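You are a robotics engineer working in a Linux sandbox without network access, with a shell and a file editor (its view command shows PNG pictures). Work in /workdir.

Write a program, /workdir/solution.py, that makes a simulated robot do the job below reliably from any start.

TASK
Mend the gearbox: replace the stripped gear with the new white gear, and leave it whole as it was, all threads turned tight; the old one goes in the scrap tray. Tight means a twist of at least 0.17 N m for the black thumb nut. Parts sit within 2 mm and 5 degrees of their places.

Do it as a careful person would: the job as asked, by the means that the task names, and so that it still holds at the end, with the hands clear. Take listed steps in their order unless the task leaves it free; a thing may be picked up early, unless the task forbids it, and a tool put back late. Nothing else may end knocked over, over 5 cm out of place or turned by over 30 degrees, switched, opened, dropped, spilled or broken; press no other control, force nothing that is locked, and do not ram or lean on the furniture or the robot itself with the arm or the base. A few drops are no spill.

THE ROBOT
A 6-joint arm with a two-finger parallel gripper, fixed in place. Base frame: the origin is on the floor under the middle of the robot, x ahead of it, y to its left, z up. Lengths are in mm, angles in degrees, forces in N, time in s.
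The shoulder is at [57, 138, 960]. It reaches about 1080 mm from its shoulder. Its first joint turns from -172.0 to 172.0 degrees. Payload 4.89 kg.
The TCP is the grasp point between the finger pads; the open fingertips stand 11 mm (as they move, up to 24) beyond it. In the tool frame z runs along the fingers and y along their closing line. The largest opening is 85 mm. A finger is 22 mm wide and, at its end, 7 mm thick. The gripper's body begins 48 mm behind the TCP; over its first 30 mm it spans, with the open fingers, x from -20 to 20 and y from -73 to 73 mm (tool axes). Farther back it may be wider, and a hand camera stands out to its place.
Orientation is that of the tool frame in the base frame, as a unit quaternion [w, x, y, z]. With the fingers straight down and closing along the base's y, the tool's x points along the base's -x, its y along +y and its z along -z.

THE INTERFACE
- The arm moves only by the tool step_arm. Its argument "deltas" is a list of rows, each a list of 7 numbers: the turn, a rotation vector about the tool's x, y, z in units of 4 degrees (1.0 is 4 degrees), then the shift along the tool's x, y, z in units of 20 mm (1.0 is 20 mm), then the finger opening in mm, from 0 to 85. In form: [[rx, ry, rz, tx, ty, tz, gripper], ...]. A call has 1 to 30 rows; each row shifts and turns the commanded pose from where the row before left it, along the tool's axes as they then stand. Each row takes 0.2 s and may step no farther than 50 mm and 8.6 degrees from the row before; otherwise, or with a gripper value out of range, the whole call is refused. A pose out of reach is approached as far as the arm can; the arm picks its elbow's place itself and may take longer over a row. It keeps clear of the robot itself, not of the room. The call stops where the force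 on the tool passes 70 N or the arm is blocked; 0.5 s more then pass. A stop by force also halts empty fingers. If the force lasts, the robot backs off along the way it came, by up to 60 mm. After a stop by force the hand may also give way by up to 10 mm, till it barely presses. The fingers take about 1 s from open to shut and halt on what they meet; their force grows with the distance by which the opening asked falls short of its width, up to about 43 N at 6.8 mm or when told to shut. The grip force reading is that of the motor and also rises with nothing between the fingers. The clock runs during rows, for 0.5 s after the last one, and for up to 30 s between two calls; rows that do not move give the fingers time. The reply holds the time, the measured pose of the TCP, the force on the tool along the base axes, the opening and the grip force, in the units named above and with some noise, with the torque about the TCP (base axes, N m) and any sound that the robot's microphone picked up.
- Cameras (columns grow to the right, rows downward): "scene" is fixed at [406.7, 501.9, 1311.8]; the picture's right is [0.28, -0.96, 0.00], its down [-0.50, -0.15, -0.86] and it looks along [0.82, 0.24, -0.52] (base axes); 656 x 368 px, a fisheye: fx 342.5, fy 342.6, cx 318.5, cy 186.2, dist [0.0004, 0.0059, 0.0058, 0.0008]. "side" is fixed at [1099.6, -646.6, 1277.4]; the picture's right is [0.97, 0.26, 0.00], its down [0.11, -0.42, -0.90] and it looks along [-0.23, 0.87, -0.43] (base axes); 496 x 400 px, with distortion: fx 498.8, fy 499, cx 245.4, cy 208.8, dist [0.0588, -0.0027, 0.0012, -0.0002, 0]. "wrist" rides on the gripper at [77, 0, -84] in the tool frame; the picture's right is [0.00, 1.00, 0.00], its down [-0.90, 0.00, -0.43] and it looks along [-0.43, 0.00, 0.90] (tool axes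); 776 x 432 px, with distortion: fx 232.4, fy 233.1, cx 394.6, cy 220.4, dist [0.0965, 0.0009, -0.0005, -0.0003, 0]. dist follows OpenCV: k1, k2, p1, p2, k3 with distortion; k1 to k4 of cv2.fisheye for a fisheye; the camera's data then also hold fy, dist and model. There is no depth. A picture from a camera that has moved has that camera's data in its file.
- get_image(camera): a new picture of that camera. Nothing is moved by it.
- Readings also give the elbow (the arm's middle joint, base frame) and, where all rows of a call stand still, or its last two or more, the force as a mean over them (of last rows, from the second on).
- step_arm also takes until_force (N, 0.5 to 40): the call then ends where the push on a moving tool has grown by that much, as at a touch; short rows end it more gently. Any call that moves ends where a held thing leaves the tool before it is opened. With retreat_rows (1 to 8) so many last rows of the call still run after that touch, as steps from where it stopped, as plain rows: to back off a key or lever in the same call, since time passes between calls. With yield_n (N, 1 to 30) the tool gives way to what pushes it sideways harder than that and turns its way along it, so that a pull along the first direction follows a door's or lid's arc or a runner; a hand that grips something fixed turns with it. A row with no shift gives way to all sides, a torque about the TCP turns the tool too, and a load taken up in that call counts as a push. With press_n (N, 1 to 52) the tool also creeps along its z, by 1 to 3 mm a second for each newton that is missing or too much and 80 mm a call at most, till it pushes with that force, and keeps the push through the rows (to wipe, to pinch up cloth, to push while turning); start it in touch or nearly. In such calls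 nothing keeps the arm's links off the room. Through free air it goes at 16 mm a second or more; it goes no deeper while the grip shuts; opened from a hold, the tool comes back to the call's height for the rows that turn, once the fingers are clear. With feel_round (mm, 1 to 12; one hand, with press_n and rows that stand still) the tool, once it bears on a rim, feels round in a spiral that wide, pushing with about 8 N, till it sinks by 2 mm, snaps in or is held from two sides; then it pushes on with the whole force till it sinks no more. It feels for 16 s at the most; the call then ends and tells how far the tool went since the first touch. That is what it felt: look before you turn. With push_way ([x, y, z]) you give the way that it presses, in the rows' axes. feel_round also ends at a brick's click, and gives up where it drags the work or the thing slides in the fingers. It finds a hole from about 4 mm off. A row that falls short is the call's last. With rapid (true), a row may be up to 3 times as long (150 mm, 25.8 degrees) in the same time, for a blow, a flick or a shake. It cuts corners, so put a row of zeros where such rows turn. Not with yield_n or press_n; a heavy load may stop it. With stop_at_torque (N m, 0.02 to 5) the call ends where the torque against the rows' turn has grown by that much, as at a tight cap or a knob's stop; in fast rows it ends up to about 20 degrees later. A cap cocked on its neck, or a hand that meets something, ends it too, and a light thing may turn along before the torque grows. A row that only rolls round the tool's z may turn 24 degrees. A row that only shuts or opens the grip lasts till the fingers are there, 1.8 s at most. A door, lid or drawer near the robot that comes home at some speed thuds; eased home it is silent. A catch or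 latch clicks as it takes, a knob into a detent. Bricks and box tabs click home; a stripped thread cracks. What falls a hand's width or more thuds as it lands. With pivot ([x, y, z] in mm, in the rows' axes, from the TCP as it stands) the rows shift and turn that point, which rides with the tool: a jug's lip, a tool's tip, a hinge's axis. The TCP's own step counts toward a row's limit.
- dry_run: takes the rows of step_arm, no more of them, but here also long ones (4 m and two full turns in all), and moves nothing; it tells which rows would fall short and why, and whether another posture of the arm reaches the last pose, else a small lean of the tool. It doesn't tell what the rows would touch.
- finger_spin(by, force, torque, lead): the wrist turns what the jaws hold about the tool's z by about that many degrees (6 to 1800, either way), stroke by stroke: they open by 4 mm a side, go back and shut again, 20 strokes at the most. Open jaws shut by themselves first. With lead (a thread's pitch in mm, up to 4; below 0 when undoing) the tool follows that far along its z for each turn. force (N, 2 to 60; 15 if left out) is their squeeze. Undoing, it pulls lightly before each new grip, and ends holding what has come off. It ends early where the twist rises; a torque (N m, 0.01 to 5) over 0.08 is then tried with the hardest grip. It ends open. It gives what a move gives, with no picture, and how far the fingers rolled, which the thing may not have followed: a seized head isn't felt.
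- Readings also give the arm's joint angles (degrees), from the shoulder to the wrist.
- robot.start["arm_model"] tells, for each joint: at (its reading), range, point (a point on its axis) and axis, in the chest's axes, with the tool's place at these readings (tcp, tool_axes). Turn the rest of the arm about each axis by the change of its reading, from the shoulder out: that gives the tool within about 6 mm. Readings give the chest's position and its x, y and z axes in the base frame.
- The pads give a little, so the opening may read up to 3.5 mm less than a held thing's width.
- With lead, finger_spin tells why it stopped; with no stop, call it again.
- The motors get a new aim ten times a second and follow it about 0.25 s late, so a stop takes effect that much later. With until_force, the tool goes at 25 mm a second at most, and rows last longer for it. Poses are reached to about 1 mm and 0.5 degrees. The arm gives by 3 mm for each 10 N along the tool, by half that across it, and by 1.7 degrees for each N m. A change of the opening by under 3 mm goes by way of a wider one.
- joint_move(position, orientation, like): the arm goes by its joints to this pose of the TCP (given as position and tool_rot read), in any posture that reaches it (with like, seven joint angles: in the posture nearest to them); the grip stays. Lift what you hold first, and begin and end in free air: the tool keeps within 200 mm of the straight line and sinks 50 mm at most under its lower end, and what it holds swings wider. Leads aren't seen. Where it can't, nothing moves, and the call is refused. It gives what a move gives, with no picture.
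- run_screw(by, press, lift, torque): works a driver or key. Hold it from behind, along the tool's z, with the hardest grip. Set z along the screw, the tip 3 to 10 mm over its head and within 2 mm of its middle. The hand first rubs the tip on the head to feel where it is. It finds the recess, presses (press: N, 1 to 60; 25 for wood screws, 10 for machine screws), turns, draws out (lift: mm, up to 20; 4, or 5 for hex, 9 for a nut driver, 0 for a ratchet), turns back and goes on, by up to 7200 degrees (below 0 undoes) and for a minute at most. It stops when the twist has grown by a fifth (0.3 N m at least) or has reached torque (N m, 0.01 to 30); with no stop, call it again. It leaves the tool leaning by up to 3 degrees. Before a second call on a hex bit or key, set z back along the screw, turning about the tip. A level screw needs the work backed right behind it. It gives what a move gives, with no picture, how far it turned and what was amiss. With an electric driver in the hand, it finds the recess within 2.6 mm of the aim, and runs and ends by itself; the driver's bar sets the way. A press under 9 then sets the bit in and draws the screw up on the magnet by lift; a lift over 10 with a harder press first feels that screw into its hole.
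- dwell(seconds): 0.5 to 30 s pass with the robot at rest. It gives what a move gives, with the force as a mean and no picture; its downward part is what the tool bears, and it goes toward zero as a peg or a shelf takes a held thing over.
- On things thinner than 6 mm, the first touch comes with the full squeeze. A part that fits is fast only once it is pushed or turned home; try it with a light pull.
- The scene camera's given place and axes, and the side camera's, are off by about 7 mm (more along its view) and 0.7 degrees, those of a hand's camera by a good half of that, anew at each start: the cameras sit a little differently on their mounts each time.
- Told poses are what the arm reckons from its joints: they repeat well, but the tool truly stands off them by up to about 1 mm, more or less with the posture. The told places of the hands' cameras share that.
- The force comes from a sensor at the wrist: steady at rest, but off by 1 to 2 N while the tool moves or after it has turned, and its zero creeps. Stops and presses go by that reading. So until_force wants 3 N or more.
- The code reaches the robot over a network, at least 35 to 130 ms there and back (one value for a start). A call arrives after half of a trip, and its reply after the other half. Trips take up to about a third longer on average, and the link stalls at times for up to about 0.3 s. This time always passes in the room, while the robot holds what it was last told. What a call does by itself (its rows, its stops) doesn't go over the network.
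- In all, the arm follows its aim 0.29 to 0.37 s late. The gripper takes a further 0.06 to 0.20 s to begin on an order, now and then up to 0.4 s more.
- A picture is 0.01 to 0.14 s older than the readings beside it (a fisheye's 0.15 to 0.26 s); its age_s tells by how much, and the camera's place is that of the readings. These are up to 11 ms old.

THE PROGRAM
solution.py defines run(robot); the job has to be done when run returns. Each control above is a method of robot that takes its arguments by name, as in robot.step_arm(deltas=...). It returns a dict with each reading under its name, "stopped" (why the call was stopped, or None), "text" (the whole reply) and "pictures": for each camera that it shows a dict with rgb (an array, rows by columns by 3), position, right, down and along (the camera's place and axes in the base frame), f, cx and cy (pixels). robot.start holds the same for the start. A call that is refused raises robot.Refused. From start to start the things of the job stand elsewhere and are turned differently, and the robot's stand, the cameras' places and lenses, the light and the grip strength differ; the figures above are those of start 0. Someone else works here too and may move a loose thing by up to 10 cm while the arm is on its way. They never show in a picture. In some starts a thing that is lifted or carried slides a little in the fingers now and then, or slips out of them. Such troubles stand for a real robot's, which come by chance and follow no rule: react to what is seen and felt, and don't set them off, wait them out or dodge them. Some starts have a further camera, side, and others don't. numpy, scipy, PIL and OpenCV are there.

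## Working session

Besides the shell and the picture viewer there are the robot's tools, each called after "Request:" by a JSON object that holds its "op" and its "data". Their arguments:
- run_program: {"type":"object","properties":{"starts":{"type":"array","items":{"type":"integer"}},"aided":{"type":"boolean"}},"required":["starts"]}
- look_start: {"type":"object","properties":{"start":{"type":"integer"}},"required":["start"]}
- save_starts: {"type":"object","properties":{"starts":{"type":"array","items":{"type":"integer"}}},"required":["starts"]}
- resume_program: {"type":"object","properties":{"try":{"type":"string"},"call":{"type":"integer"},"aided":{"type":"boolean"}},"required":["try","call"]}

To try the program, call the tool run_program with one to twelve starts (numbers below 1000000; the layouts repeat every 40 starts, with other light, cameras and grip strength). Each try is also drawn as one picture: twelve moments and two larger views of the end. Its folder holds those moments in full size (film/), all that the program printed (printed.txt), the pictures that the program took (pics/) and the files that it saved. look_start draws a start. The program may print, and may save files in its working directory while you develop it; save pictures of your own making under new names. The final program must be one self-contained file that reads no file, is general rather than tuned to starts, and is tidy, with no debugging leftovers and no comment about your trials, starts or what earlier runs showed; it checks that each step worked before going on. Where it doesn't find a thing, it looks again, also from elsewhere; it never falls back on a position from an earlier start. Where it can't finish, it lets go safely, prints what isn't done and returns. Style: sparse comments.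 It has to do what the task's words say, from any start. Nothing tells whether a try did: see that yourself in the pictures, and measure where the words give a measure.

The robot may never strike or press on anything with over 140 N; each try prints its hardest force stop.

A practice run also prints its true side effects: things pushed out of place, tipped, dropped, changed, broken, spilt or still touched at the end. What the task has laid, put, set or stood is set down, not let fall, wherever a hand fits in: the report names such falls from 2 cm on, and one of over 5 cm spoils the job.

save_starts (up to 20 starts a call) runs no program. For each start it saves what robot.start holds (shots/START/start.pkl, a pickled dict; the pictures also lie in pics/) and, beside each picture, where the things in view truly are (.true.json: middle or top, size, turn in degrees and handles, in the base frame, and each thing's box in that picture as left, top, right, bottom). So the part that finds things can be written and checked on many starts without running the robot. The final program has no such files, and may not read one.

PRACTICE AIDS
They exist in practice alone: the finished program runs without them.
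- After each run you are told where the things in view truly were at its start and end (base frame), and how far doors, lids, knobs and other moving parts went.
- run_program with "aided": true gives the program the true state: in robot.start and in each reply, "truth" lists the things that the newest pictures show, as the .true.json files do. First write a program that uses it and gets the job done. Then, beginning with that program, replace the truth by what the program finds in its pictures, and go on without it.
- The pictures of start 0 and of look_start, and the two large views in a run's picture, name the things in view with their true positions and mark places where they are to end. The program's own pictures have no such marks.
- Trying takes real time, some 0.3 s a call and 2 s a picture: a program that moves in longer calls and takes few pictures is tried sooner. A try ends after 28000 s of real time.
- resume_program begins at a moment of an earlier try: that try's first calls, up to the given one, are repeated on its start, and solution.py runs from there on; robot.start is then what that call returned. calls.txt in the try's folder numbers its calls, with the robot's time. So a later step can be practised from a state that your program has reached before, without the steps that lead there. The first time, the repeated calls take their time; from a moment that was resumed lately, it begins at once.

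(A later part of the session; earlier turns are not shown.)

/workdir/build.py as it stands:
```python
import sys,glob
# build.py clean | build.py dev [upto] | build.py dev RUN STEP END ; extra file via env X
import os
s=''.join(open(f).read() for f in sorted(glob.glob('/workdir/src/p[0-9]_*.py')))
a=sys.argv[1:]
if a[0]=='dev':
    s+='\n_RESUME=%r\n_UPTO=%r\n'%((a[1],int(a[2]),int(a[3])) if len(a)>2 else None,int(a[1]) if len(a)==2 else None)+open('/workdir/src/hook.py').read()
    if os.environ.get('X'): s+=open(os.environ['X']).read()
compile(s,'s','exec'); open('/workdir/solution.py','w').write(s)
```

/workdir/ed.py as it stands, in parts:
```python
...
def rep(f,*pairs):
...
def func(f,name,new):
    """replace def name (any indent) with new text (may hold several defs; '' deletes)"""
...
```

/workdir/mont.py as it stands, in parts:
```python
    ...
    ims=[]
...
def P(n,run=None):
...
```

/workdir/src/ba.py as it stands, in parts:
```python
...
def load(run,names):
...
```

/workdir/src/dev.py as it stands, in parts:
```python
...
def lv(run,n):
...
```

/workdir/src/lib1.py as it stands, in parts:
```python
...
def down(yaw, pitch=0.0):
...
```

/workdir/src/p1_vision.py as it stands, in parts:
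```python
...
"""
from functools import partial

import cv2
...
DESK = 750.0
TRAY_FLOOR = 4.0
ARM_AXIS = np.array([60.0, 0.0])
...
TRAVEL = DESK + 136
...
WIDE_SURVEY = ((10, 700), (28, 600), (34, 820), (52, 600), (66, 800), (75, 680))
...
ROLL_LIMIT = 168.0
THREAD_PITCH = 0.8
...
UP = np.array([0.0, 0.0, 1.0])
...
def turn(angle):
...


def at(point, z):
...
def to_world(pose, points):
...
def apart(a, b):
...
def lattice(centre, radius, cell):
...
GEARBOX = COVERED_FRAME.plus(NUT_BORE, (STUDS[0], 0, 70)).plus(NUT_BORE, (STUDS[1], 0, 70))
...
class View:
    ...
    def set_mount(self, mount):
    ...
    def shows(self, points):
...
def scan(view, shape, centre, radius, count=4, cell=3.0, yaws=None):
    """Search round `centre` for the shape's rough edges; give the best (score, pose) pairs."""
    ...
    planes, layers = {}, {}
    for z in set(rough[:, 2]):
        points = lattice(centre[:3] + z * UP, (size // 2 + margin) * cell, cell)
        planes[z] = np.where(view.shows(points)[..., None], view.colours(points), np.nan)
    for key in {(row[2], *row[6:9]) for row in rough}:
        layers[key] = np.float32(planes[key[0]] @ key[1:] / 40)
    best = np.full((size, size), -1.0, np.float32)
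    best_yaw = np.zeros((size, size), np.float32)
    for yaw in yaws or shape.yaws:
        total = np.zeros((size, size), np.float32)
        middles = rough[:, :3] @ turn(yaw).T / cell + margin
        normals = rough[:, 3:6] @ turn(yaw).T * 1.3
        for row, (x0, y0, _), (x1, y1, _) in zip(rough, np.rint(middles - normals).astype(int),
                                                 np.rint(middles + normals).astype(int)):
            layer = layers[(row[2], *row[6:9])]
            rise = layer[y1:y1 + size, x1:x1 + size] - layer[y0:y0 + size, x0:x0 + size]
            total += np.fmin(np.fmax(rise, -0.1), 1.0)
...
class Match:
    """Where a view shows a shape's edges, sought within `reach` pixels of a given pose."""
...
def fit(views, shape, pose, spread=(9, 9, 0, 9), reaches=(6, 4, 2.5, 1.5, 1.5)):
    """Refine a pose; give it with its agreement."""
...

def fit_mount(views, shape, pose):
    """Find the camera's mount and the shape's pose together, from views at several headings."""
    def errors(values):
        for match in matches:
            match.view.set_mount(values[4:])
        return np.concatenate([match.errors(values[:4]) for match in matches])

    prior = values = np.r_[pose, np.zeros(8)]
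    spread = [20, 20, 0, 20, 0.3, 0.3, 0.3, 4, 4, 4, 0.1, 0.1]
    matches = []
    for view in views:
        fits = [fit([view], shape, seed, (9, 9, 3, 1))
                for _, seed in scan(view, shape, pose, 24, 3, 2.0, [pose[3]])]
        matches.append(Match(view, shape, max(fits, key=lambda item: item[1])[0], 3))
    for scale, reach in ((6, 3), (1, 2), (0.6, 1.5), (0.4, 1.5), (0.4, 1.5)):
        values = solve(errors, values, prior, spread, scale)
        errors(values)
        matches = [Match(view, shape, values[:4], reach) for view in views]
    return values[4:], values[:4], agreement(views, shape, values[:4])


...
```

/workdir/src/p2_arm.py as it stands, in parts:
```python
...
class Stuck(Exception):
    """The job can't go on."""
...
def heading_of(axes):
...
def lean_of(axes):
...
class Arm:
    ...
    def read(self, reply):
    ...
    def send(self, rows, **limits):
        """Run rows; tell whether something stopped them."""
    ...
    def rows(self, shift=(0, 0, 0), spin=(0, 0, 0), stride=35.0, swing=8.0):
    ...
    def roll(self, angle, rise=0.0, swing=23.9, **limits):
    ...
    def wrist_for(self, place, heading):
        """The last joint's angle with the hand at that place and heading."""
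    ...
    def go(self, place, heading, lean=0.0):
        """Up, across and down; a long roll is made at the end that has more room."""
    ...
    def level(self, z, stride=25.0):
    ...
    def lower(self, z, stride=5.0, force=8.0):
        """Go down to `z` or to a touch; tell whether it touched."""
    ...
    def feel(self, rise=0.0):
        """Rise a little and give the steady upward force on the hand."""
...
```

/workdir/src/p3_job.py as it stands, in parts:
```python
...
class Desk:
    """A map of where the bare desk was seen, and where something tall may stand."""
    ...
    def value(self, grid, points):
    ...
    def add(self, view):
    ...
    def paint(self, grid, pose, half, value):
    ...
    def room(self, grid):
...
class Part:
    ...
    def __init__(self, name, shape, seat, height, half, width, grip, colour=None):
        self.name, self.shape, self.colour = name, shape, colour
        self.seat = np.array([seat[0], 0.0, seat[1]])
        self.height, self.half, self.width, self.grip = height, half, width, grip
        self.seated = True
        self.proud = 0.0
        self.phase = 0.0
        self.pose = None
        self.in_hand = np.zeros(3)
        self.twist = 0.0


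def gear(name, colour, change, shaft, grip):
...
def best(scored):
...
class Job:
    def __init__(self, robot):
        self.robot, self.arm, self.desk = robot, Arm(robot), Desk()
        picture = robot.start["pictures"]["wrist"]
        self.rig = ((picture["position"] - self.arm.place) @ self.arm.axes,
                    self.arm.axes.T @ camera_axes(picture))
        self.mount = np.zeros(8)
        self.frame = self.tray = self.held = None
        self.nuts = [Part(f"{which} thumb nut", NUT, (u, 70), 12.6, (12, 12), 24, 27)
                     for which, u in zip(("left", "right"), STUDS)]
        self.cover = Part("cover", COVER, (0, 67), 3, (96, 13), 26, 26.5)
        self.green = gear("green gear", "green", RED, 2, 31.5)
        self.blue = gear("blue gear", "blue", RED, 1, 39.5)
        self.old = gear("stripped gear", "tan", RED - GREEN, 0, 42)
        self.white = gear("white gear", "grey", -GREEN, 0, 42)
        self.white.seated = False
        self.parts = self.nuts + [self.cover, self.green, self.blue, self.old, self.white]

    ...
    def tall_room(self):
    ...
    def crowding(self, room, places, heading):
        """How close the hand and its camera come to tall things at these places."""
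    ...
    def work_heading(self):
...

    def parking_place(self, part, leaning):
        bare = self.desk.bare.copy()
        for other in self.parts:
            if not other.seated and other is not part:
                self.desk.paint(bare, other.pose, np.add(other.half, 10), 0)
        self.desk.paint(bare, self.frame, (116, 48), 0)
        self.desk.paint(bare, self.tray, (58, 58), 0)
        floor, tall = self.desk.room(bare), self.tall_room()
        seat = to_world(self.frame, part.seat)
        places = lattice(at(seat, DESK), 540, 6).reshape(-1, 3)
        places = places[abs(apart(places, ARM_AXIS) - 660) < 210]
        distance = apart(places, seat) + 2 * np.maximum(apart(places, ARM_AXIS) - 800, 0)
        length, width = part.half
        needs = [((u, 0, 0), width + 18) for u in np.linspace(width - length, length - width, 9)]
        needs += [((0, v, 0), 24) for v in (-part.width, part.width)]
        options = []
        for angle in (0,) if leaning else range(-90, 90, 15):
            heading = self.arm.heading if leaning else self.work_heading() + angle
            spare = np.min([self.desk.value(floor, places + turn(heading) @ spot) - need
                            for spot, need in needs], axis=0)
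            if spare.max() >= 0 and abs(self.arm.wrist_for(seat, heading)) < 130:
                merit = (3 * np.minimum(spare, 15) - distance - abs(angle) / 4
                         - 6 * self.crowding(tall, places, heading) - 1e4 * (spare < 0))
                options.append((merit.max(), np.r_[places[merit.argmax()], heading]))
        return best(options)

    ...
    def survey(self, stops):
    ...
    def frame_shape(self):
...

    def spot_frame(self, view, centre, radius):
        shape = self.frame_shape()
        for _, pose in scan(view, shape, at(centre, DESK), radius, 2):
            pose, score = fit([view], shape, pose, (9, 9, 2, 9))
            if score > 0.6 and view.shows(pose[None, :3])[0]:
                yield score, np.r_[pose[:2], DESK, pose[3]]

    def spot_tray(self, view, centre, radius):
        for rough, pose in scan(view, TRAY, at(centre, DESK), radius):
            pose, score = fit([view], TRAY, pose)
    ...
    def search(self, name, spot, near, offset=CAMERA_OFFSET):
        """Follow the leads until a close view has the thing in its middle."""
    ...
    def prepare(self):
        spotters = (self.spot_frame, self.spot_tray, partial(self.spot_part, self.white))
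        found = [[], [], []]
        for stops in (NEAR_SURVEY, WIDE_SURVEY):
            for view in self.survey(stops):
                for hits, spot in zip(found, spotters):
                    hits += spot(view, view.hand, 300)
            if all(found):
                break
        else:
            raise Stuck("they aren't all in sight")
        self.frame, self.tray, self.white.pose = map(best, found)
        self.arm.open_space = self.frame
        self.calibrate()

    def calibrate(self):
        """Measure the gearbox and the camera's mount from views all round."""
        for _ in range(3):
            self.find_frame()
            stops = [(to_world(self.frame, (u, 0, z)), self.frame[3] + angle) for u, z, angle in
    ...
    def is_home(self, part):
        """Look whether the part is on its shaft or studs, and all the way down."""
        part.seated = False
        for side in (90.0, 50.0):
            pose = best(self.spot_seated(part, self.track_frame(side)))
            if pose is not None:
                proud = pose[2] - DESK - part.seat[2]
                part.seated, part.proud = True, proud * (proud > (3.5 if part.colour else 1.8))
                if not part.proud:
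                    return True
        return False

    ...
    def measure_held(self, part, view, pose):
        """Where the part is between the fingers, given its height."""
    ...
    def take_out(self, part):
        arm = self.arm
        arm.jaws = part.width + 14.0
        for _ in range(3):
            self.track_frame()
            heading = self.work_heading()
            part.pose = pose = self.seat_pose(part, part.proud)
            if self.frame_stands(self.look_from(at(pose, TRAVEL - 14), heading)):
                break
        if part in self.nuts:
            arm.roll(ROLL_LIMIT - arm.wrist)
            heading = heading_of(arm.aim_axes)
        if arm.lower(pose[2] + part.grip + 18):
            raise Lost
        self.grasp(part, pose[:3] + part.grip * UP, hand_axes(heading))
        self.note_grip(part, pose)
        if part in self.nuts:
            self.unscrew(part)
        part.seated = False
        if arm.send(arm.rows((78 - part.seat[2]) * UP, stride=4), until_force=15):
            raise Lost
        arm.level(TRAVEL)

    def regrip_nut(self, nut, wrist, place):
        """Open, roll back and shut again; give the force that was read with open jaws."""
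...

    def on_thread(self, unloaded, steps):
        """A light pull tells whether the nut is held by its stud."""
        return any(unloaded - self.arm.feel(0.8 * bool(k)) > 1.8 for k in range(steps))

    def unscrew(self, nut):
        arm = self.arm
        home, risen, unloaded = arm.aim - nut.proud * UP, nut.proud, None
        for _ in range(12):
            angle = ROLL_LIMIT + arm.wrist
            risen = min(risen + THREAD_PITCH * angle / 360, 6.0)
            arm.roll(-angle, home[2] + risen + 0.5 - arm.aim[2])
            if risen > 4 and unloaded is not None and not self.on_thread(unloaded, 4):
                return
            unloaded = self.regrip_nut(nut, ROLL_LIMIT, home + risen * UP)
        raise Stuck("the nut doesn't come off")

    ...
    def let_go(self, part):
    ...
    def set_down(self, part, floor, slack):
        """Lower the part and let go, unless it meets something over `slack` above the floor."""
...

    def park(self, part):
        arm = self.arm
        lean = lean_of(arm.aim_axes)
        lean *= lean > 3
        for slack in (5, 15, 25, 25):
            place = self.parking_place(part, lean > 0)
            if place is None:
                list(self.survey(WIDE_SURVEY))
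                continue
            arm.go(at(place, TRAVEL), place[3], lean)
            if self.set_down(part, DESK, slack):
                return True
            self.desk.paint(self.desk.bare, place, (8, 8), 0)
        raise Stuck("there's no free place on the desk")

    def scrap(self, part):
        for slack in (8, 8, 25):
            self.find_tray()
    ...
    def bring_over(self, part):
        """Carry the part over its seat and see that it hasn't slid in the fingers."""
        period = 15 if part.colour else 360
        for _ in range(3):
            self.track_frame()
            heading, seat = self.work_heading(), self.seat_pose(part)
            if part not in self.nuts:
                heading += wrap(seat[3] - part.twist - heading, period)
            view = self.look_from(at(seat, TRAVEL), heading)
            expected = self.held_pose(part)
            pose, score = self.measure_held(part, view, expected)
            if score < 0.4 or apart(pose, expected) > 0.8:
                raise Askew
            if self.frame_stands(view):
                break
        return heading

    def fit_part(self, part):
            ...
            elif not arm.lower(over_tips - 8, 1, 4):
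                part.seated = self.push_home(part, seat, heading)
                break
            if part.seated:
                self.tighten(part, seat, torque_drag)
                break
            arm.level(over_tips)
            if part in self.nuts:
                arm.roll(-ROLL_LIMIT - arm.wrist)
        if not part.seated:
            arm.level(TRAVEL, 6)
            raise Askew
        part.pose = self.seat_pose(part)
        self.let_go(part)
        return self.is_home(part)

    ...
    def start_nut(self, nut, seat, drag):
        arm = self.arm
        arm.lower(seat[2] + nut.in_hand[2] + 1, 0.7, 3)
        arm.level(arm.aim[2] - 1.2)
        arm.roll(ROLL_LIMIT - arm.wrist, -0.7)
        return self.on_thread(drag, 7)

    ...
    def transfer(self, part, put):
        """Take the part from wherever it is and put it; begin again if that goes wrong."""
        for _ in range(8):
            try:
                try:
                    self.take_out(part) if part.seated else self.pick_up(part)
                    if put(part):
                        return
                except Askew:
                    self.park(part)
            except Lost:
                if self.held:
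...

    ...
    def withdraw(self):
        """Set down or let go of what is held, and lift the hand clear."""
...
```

View /workdir/v/a.png

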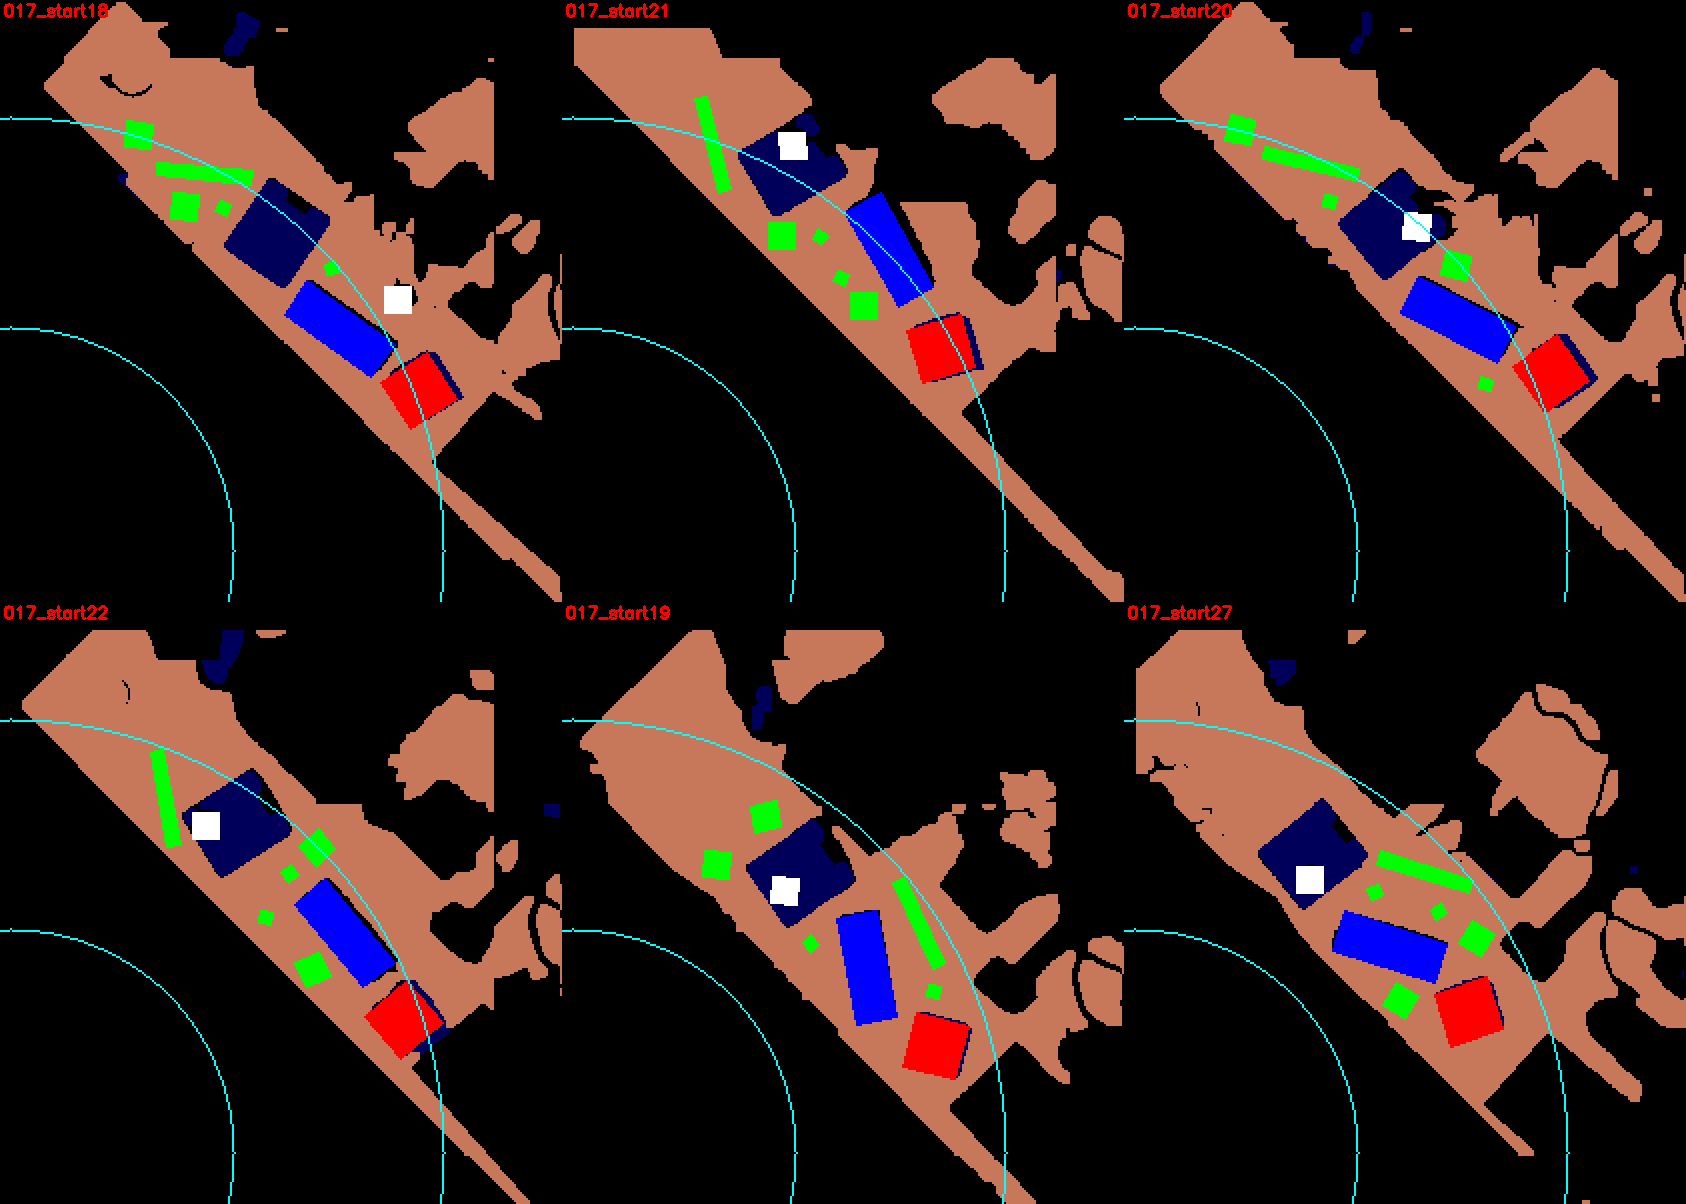

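```bash
cd /workdir; cat ed.py; cat > /tmp/e.py <<'E'
import sys; sys.path.insert(0,'/workdir')
from ed import *
V,A,J='src/p1_vision.py','src/p2_arm.py','src/p3_job.py'
rep(V,'''def fit_mount(views, shape, pose):''','''def fit_loosely(view, shape, pose, radius):
    """Fit from several heights, as the camera may sit well off its told place."""
    seeds = [scan(view, shape, pose[:3] + z * UP, radius, 1, 2.0, pose[3] + np.arange(-2, 3))[0][1]
             for z in (0, 6, -6, 12, -12)]
    return max((fit([view], shape, seed, (9, 9, 9, 9), (9, 6, 4, 2.5, 1.5, 1.5)) for seed in seeds),
               key=lambda item: item[1])


def fit_mount(views, shape, pose):''',
'''    matches = []
    for view in views:
        fits = [fit([view], shape, seed, (9, 9, 3, 1))
                for _, seed in scan(view, shape, pose, 24, 3, 2.0, [pose[3]])]
        matches.append(Match(view, shape, max(fits, key=lambda item: item[1])[0], 3))
''','''    matches = [Match(view, shape, fit_loosely(view, shape, pose, 30)[0], 3) for view in views]
''',
"    for yaw in yaws or shape.yaws:","    for yaw in shape.yaws if yaws is None else yaws:")
func(J,'spot_frame','''    def spot_frame(self, view, centre, radius):
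        shape = self.frame_shape()
        for rough, pose in scan(view, shape, at(centre, DESK), radius, 2):
            if rough > 0.3:
                pose, score = fit_loosely(view, shape, pose, 12)
                if score > 0.6 and view.shows(pose[None, :3])[0]:
                    yield score, np.r_[pose[:2], DESK, pose[3]]
                    return
''')
E
python /tmp/e.py; cat > /tmp/t.py <<'E'
exec(open('/workdir/src/dev.py').read())
import re
from multiprocessing import Pool
class R: start=pickle.load(open('shots/0/start.pkl','rb'))
def one(a):
    run,seed=a; cv2.setNumThreads(1)
    rng=np.random.default_rng(seed)
    txt=open(f'runs/{run}/log.txt').read()
    ns=[int(x) for x in re.findall(r'v(\d+)',re.search(r'= fit_mount \((.*?)\)',txt).group(1))]
    st=pickle.load(open(f'runs/{run}/state1.pkl','rb'))[0]; M=st['mount']; F=st['frame']
    err=np.r_[rng.normal(0,.45,3),rng.normal(0,4,2),rng.uniform(-15,15),0,0]
    def get(n):
        v=lv(run,n); v.set_mount(np.r_[M[:6],0,0]-err); v.told_eye,v.told_axes=v.eye,v.axes; return v
    j=Job(R); t0=time.process_time()
    sv=[list(j.spot_frame(get(n),get(n).hand,300)) for n in (2,4,6,8)]
    t1=time.process_time()
    c=list(j.spot_frame(get(ns[0]-2),F,120))
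    if not c: return run,err[:6],'CLOSE FAIL'
    m,p,s=fit_mount([get(n) for n in ns],GEARBOX,c[0][1])
    return run,err[:6],[round(x[0][0],2) if x else 0 for x in sv],round(c[0][0],2),round(s,2),(m-err)[:6],p-F,round(t1-t0,1),round(time.process_time()-t1,1)
runs=[f'017_start{s}' for s in (13,16,18,19,20,21,22,23,24,25,27)]
with Pool(4) as P:
    for r in P.map(one,[(r,k*100+i) for i,r in enumerate(runs) for k in range(2)]): print(*r)
E
nproc; time python /tmp/t.py
```

```text
import re
def rep(f,*pairs):
    f='/workdir/src/'+f; s=open(f).read()
    for a,b in zip(pairs[::2],pairs[1::2]):
        assert s.count(a)==1,(s.count(a),a); s=s.replace(a,b)
    open(f,'w').write(s)
def func(f,name,new):
    """replace def name (any indent) with new text (may hold several defs; '' deletes)"""
    f='/workdir/src/'+f; s=open(f).read()
    m=list(re.finditer(r'^( *)def %s\('%name,s,re.M)); assert len(m)==1,(name,len(m)); m=m[0]; ind=len(m[1])
    e=re.search(r'\n+(?= {0,%d}\S)'%ind,s[m.end():]); end=m.end()+e.start() if e else len(s.rstrip('\n'))
    if not new: end=m.end()+e.end()
    open(f,'w').write(s[:m.start()]+new.strip('\n')+s[end:])
2
017_start13 [ 0.06 -0.06  0.29  0.42 -2.14 12.38] CLOSE FAIL
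017_start13 [-0.52  0.13  0.35  2.18 -3.85  2.89] CLOSE FAIL
017_start16 [ 0.16  0.37  0.15 -5.21  3.62 -2.3 ] [0.91, 0.93, 0.97, 0.96] 0.64 0.89 [ 0.   -0.   -0.   -0.02 -0.01  0.03] [-0.    0.01 -0.    0.  ] 2.6 0.9
017_start16 [-0.36 -0.92  0.27  2.98 -1.24 12.68] CLOSE FAIL
017_start18 [ 0.09 -0.24 -0.19 -9.77  7.2   6.86] [0.96, 1.0, 0.96, 0.97] 0.97 0.85 [-0.    0.    0.   -0.02  0.06 -0.07] [-0.  0.  0.  0.] 2.6 0.9
017_start18 [ 0.28  0.97  0.43 -4.32 -2.37 -1.08] [0.86, 0.93, 0.95, 0.95] 0.92 0.86 [-0.   -0.    0.01  0.02 -0.04  0.07] [ 0. -0.  0. -0.] 3.4 1.4
017_start19 [ 0.92 -1.15  0.19 -2.27 -1.81 -2.01] [0.93, 0.99, 0.91, 0.87] 0.81 0.88 [-0.01  0.01 -0.    0.04 -0.02 -0.09] [-0.01 -0.    0.    0.  ] 2.6 0.9
017_start19 [  0.5   -0.58   0.29  -4.8    4.29 -11.89] CLOSE FAIL
017_start20 [-0.29 -0.08  0.75  2.64 -6.57 -3.71] [0.95, 0.96, 0.96, 0.99] 0.98 0.91 [ 0.   -0.   -0.    0.08  0.01  0.06] [-0.   -0.01  0.    0.  ] 3.8 1.3
017_start20 [ 0.25  0.25 -0.28 -0.04  0.    7.62] CLOSE FAIL
017_start21 [-0.36 -0.6  -0.11  1.68  4.54 -3.5 ] [0.95, 0.86, 0, 0.71] 0.98 0.93 [-0.    0.    0.   -0.   -0.02 -0.02] [-0.01 -0.01 -0.    0.01] 3.7 1.3
017_start21 [-0.03  0.56  0.89 -0.21 -0.96 -8.82] [0.85, 0.88, 0.76, 0.91] 0.89 0.93 [-0.   -0.01 -0.   -0.08 -0.02  0.01] [ 0.    0.01 -0.    0.  ] 3.8 1.3
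017_start22 [ 0.47  0.8  -1.15 -0.55  4.05 -5.1 ] [0.85, 0.95, 0.84, 0.84] 0.94 0.9 [-0.01 -0.01  0.    0.01  0.04  0.05] [ 0.   -0.01 -0.   -0.01] 3.9 1.3
017_start22 [ 0.4   0.15  0.22 -0.67  3.83 -9.25] [0.84, 0.96, 0.85, 0.85] 0.94 0.91 [-0.   -0.01 -0.   -0.04  0.06  0.04] [-0.   -0.01 -0.    0.  ] 3.8 1.3
017_start23 [ 0.    0.13 -0.12 -3.56 -1.82 11.21] CLOSE FAIL
017_start23 [  0.17  -0.85  -0.02   7.12  -6.01 -12.7 ] [0, 0.98, 0.66, 0.94] 0.85 0.93 [0.   0.01 0.   0.17 0.05 0.09] [ 0. -0. -0.  0.] 3.8 1.4
017_start24 [-0.78 -0.6  -0.61 -1.41 -9.25 -3.27] [0.96, 0.96, 0, 0.87] 0.92 0.96 [ 0.    0.    0.   -0.09 -0.02  0.14] [-0.   -0.    0.   -0.01] 3.7 1.4
017_start24 [  1.32   0.02   0.91  -4.75   2.72 -12.72] [0.91, 0.86, 0, 0.9] 0.81 0.95 [-0.01 -0.   -0.   -0.    0.17  0.06] [-0.  0. -0. -0.] 3.7 1.3
017_start25 [-0.36  0.11 -0.75  2.62  4.57 12.46] [0.8, 0.95, 0.81, 0.81] 0.85 0.83 [ 0.05  0.02  0.02  0.07  0.2  -0.01] [-0.02 -0.04  0.   -0.01] 3.8 1.4
017_start25 [ 0.37  0.5   0.   -5.06  3.   -9.16] [0.75, 0.91, 0.82, 0.83] 0.89 0.85 [ 0.   -0.    0.01 -0.08  0.07  0.07] [-0.01  0.   -0.   -0.01] 3.7 1.2
017_start27 [ -0.5   -0.33  -0.35   1.07  -0.99 -10.92] [0, 0, 1.0, 0] 0.96 0.96 [ 0.    0.    0.   -0.   -0.07  0.01] [-0. -0. -0.  0.] 3.7 1.4
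017_start27 [ 0.11  0.06  0.56 -0.13 -5.27 11.29] CLOSE FAILTraceback (most recent call last):
  File "/tmp/e.py", line 4, in <module>
    rep(V,'''def fit_mount(views, shape, pose):''','''def fit_loosely(view, shape, pose, radius):
    ~~~^^^^^^^^^^^^^^^^^^^^^^^^^^^^^^^^^^^^^^^^^^^^^^^^^^^^^^^^^^^^^^^^^^^^^^^^^^^^^^^^^^^^^^^^^^
        """Fit from several heights, as the camera may sit well off its told place."""
        ^^^^^^^^^^^^^^^^^^^^^^^^^^^^^^^^^^^^^^^^^^^^^^^^^^^^^^^^^^^^^^^^^^^^^^^^^^^^^^
    ...<13 lines>...
    ''',
    ^^^^
    "    for yaw in yaws or shape.yaws:","    for yaw in shape.yaws if yaws is None else yaws:")
    ^^^^^^^^^^^^^^^^^^^^^^^^^^^^^^^^^^^^^^^^^^^^^^^^^^^^^^^^^^^^^^^^^^^^^^^^^^^^^^^^^^^^^^^^^^^^
  File "/workdir/ed.py", line 3, in rep
    f='/workdir/src/'+f; s=open(f).read()
                           ~~~~^^^
FileNotFoundError: [Errno 2] No such file or directory: '/workdir/src/src/p1_vision.py'

real	0m49.867s
user	1m38.029s
sys	0m0.501s
```

```bash
cd /workdir; echo "V,A,J='p1_vision.py','p2_arm.py','p3_job.py'" >> ed.py; sed -i "/^V,A,J=/d" /tmp/e.py; python /tmp/e.py; sed -i 's/Pool(4)/Pool(2)/' /tmp/t.py; cp /tmp/t.py test_mount.py; time python /tmp/t.py
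```

```text
017_start13 [ 0.06 -0.06  0.29  0.42 -2.14 12.38] [0.97, 1.0, 0.95, 0.96] 1.0 0.87 [-0.    0.    0.   -0.06  0.   -0.  ] [-0.  0.  0.  0.] 4.2 2.5
017_start13 [-0.52  0.13  0.35  2.18 -3.85  2.89] [0.92, 0.96, 0.94, 0.95] 0.92 0.86 [ 0.01  0.   -0.    0.    0.05  0.04] [ 0. -0.  0.  0.] 4.5 2.7
017_start16 [ 0.16  0.37  0.15 -5.21  3.62 -2.3 ] [0.92, 0.93, 0.97, 0.97] 0.97 0.89 [ 0.   -0.   -0.   -0.02 -0.01  0.04] [-0.  0. -0.  0.] 4.9 2.8
017_start16 [-0.36 -0.92  0.27  2.98 -1.24 12.68] [0.96, 0.94, 0.97, 0.86] 0.93 0.89 [ 0.01  0.   -0.   -0.21  0.14  0.05] [-0.  0.  0.  0.] 4.2 2.5
017_start18 [ 0.09 -0.24 -0.19 -9.77  7.2   6.86] [0.96, 1.0, 0.97, 0.97] 0.97 0.86 [ 0.    0.    0.   -0.03  0.06 -0.07] [-0. -0.  0.  0.] 4.4 2.6
017_start18 [ 0.28  0.97  0.43 -4.32 -2.37 -1.08] [0.87, 0.93, 0.96, 0.95] 0.92 0.87 [-0.   -0.    0.    0.03 -0.05  0.08] [ 0. -0.  0. -0.] 4.8 2.8
017_start19 [ 0.92 -1.15  0.19 -2.27 -1.81 -2.01] [0.95, 1.0, 0.91, 0.88] 0.81 0.89 [-0.01  0.01  0.    0.03 -0.01 -0.09] [-0. -0.  0.  0.] 4.8 2.7
017_start19 [  0.5   -0.58   0.29  -4.8    4.29 -11.89] [0.93, 1.0, 0.93, 0.97] 0.94 0.88 [-0.01  0.01 -0.    0.09  0.08  0.  ] [-0. -0. -0.  0.] 4.5 2.3
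017_start20 [-0.29 -0.08  0.75  2.64 -6.57 -3.71] [0.95, 0.97, 0.96, 1.0] 0.99 0.91 [ 0.   -0.   -0.    0.08  0.01  0.06] [ 0. -0.  0.  0.] 4.0 2.4
017_start20 [ 0.25  0.25 -0.28 -0.04  0.    7.62] [0.96, 0.97, 0.96, 1.0] 1.0 0.92 [-0.   -0.   -0.    0.01 -0.03  0.  ] [-0.   -0.01  0.   -0.  ] 4.8 2.7
017_start21 [-0.36 -0.6  -0.11  1.68  4.54 -3.5 ] [0.96, 0.85, 0, 0.73] 0.98 0.93 [ 0.    0.    0.01 -0.   -0.01 -0.02] [ 0.01  0.   -0.   -0.  ] 4.7 2.4
017_start21 [-0.03  0.56  0.89 -0.21 -0.96 -8.82] [0.89, 0.88, 0.78, 0.92] 0.9 0.92 [-0.   -0.01 -0.   -0.06 -0.04  0.01] [ 0.    0.   -0.    0.01] 4.2 2.5
017_start22 [ 0.47  0.8  -1.15 -0.55  4.05 -5.1 ] [0.9, 0.95, 0.84, 0.86] 0.95 0.9 [-0.01 -0.01  0.    0.02  0.04  0.06] [-0.   -0.01 -0.   -0.  ] 4.2 2.2
017_start22 [ 0.4   0.15  0.22 -0.67  3.83 -9.25] [0.88, 0.97, 0.84, 0.86] 0.94 0.89 [-0.   -0.01 -0.   -0.04  0.07  0.04] [-0. -0. -0.  0.] 3.7 1.9
017_start23 [ 0.    0.13 -0.12 -3.56 -1.82 11.21] [0, 0.97, 0.99, 0.95] 0.97 0.92 [-0.01 -0.   -0.    0.05 -0.01  0.02] [ 0. -0.  0. -0.] 3.7 1.9
017_start23 [  0.17  -0.85  -0.02   7.12  -6.01 -12.7 ] [0, 0.98, 0.99, 0.93] 0.93 0.92 [-0.01  0.   -0.01  0.17  0.    0.11] [-0.  0. -0.  0.] 4.3 2.3
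017_start24 [-0.78 -0.6  -0.61 -1.41 -9.25 -3.27] [0.96, 0.97, 0, 0.88] 0.92 0.95 [ 0.01  0.01  0.   -0.11 -0.01  0.14] [-0.   -0.    0.   -0.01] 3.9 2.1
017_start24 [  1.32   0.02   0.91  -4.75   2.72 -12.72] [0.92, 0.87, 0, 0.91] 0.83 0.95 [-0.01  0.    0.   -0.01  0.17  0.06] [-0.01  0.   -0.   -0.  ] 3.7 2.1
017_start25 [-0.36  0.11 -0.75  2.62  4.57 12.46] [0.82, 0.94, 0.82, 0.82] 0.87 0.84 [ 0.    0.    0.01  0.11  0.06 -0.03] [-0.01  0.01  0.   -0.01] 3.7 2.3
017_start25 [ 0.37  0.5   0.   -5.06  3.   -9.16] [0.78, 0.91, 0.83, 0.85] 0.89 0.83 [ 0.01 -0.01  0.01 -0.06  0.08  0.07] [-0.02  0.01 -0.   -0.01] 4.2 2.4
017_start27 [ -0.5   -0.33  -0.35   1.07  -0.99 -10.92] [0, 0, 1.0, 0] 0.97 0.96 [ 0.    0.    0.    0.   -0.07  0.01] [-0. -0. -0. -0.] 4.5 2.4
017_start27 [ 0.11  0.06  0.56 -0.13 -5.27 11.29] [0, 0, 1.0, 0] 1.0 0.96 [ 0.   -0.   -0.    0.13 -0.05 -0.02] [-0.  0.  0.  0.] 4.6 2.4
real	1m20.747s
user	2m27.986s
sys	0m0.347s
```

```bash
cd /workdir; cat > /tmp/e.py <<'E'
import sys; sys.path.insert(0,'/workdir')
from ed import *
func(J,'parking_place','''    def floor_room(self, part):
        """How much free floor lies round each spot of the bare desk and of the mat."""
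        rooms = []
        for grid in (self.desk.bare.copy(), self.desk.low & ~self.desk.bare):
            for other in self.parts:
                if not other.seated and other is not part:
                    self.desk.paint(grid, other.pose, np.add(other.half, 10), 0)
            self.desk.paint(grid, self.frame, (116, 48), 0)
            self.desk.paint(grid, self.tray, (58, 58), 0)
            rooms.append(self.desk.room(grid))
        return np.maximum(*rooms)

    def parking_place(self, part, leaning):
        floor, tall = self.floor_room(part), self.tall_room()
        seat = to_world(self.frame, part.seat)
        places = lattice(at(seat, DESK), 540, 6).reshape(-1, 3)
        places = places[abs(apart(places, ARM_AXIS) - 660) < 210]
        on_mat = self.desk.value(self.desk.bare, places) == 0
        places[on_mat, 2] += TRAY_FLOOR
        cost = apart(places, seat) + 2 * np.maximum(apart(places, ARM_AXIS) - 800, 0)
        cost += 250 * on_mat * (part is not self.white)
        length, width = part.half
        needs = [((u, 0, 0), width + 18) for u in np.linspace(width - length, length - width, 9)]
        needs += [((0, v, 0), 24) for v in (-part.width, part.width)]
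        options = []
        for angle in (0,) if leaning else range(-90, 90, 15):
            heading = self.arm.heading if leaning else self.work_heading() + angle
            spare = np.min([self.desk.value(floor, places + turn(heading) @ spot) - need
                            for spot, need in needs], axis=0)
            if spare.max() >= -10 and abs(self.arm.wrist_for(seat, heading)) < 130:
                merit = (np.minimum(3 * np.minimum(spare, 15), 100 * spare) - cost - abs(angle) / 4
                         - 6 * self.crowding(tall, places, heading) - 1e4 * (spare < -10))
                options.append((merit.max(), np.r_[places[merit.argmax()], heading]))
        return best(options)
''')
func(J,'park','''    def park(self, part):
        arm = self.arm
        lean = lean_of(arm.aim_axes)
        lean *= lean > 3
        if self.parking_place(part, lean > 0) is None:
            list(self.survey(WIDE_SURVEY))
        for slack in (5, 15, 25, 25):
            place = self.parking_place(part, lean > 0)
            if place is None:
                break
            arm.go(at(place, TRAVEL), place[3], lean)
            if self.set_down(part, place[2], slack):
                return True
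            for grid in (self.desk.bare, self.desk.low):
                self.desk.paint(grid, place, (8, 8), 0)
        raise Stuck("there's no free place on the desk")
''')
func(J,'on_thread','''    def on_thread(self, unloaded):
        """A light pull tells whether the nut is held by its stud."""
        return any(unloaded - self.arm.feel(rise) > 2.1 for rise in (0, .8, .8, .8, .8, 1, 1.5, 2.5))
''')
func(J,'unscrew','''    def unscrew(self, nut):
        arm = self.arm
        home, risen = arm.aim - nut.proud * UP, nut.proud
        for _ in range(12):
            unloaded = self.regrip_nut(nut, ROLL_LIMIT, home + risen * UP)
            risen = min(risen + THREAD_PITCH * ROLL_LIMIT / 180, 6.0)
            arm.roll(-ROLL_LIMIT - arm.wrist, home[2] + risen + 0.5 - arm.aim[2])
            if (risen > 4 or nut.regrips) and not self.on_thread(unloaded):
                return
        raise Stuck("the nut doesn't come off")
''')
rep(J,"            arm.roll(ROLL_LIMIT - arm.wrist)\n            heading = heading_of(arm.aim_axes)\n        if arm.lower","            arm.roll(-ROLL_LIMIT - arm.wrist)\n            heading = heading_of(arm.aim_axes)\n        if arm.lower",
'''        part.seated = False
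        if arm.send(arm.rows((78 - part.seat[2]) * UP, stride=4), until_force=15):
            raise Lost
        arm.level(TRAVEL)
''','''        snagged = arm.send(arm.rows((78 - part.seat[2]) * UP, stride=4), until_force=8)
        if snagged or arm.force[2] < -5:
            arm.lower(pose[2] + part.grip, 2, 15)
            raise Lost
        part.seated = False
        arm.level(TRAVEL)
''',
"return self.on_thread(drag, 7)","return self.on_thread(drag)",
"        self.twist = 0.0\n","        self.twist = 0.0\n        self.regrips = 0\n",
'''        for _ in range(8):
            try:
                try:''','''        for part.regrips in range(8):
            try:
                try:''',
'''            pose, score = self.measure_held(part, view, expected)
            if score < 0.4 or apart(pose, expected) > 0.8:
''','''            expected[:2] -= part.height * self.arm.axes[:2, 2]
            pose, score = self.measure_held(part, view, expected)
            if score < 0.65 - 0.15 * part.regrips or apart(pose, expected) > 0.9 + 0.2 * part.regrips:
''')
E
python /tmp/e.py; python build.py dev; grep -n "def withdraw" -A28 src/p3_job.py
```

```text
658:    def withdraw(self):
659-        """Set down or let go of what is held, and lift the hand clear."""
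660-        part = self.held
661-        try:
662-            if part and not part.seated:
663-                self.park(part)
664-        finally:
665-            if self.held and self.held.seated:
666-                self.let_go(self.held)
667-            self.arm.level(max(self.arm.aim[2], TRAVEL + 30))
668-
669-
670-def run(robot):
671-    job = Job(robot)
672-    steps = job.steps()
673-    try:
674-        while steps:
675-            _, action, arguments = steps[0]
676-            action(*arguments)
677-            steps.pop(0)
678-    except (Stuck, robot.Refused) as trouble:
679-        print(f"Stopped: {trouble}. Not done: " + "; ".join(step[0] for step in steps))
680-    try:
681-        job.withdraw()
682-    except (Stuck, Lost, robot.Refused):
683-        print("The part in the hand couldn't be set down.")
```

```bash
cd /workdir; cat > /tmp/e.py <<'E'
import sys; sys.path.insert(0,'/workdir')
from ed import *
func(J,'withdraw','''    def withdraw(self):
        """Set down what is still held, if need be where it came from, and lift the hand clear."""
        arm, part = self.arm, self.held
        with suppress(Stuck, Lost):
            if self.held and not part.seated:
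                self.park(part)
        with suppress(Stuck, Lost):
            if self.held and not part.seated:
                arm.go(at(part.pose, TRAVEL), part.pose[3] - part.twist, lean_of(arm.aim_axes))
                arm.lower(DESK + 24, force=5)
        if part or arm.jaws == 0:
            self.let_go(part or self.cover)
        arm.level(max(arm.aim[2], TRAVEL + 30))
''')
rep(J,"        self.regrips = 0\n","",
"        for part.regrips in range(8):\n","        for attempt in range(8):\n            self.attempt = attempt\n",
"        self.frame = self.tray = self.held = None\n","        self.frame = self.tray = self.held = None\n        self.attempt = 0\n",
"nut.regrips","self.attempt",
"            if score < 0.65 - 0.15 * part.regrips or apart(pose, expected) > 0.9 + 0.2 * part.regrips:\n",
"            leeway = 0.15 * self.attempt\n            if score < 0.65 - leeway or apart(pose, expected) > 0.9 + leeway:\n",
"        return any(unloaded - self.arm.feel(rise) > 2.1 for rise in (0, .8, .8, .8, .8, 1, 1.5, 2.5))\n",
"        rises = (0, 0.8, 0.8, 0.8, 0.8, 1, 1.5, 2.5)\n        return any(unloaded - self.arm.feel(rise) > 2.1 for rise in rises)\n",
'''        found = [[], [], []]
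''','''        found, views = [[], [], []], []
''','''            for view in self.survey(stops):
                for hits''','''            for view in self.survey(stops):
                views.append(view)
                for hits''','''        self.calibrate()
''','''        self.calibrate()
        self.desk = Desk()
        for view in views:
            view.set_mount(self.mount)
            self.desk.add(view)
''','''    try:
        job.withdraw()
    except (Stuck, Lost, robot.Refused):
        print("The part in the hand couldn't be set down.")''','''    try:
        job.withdraw()
    except (Stuck, robot.Refused) as trouble:
        print(f"The hand couldn't be lifted clear: {trouble}.")''')
rep(V,"from functools import partial\n","from contextlib import suppress\nfrom functools import partial\n")
E
python /tmp/e.py; python build.py dev
```

```text
(no output)
```

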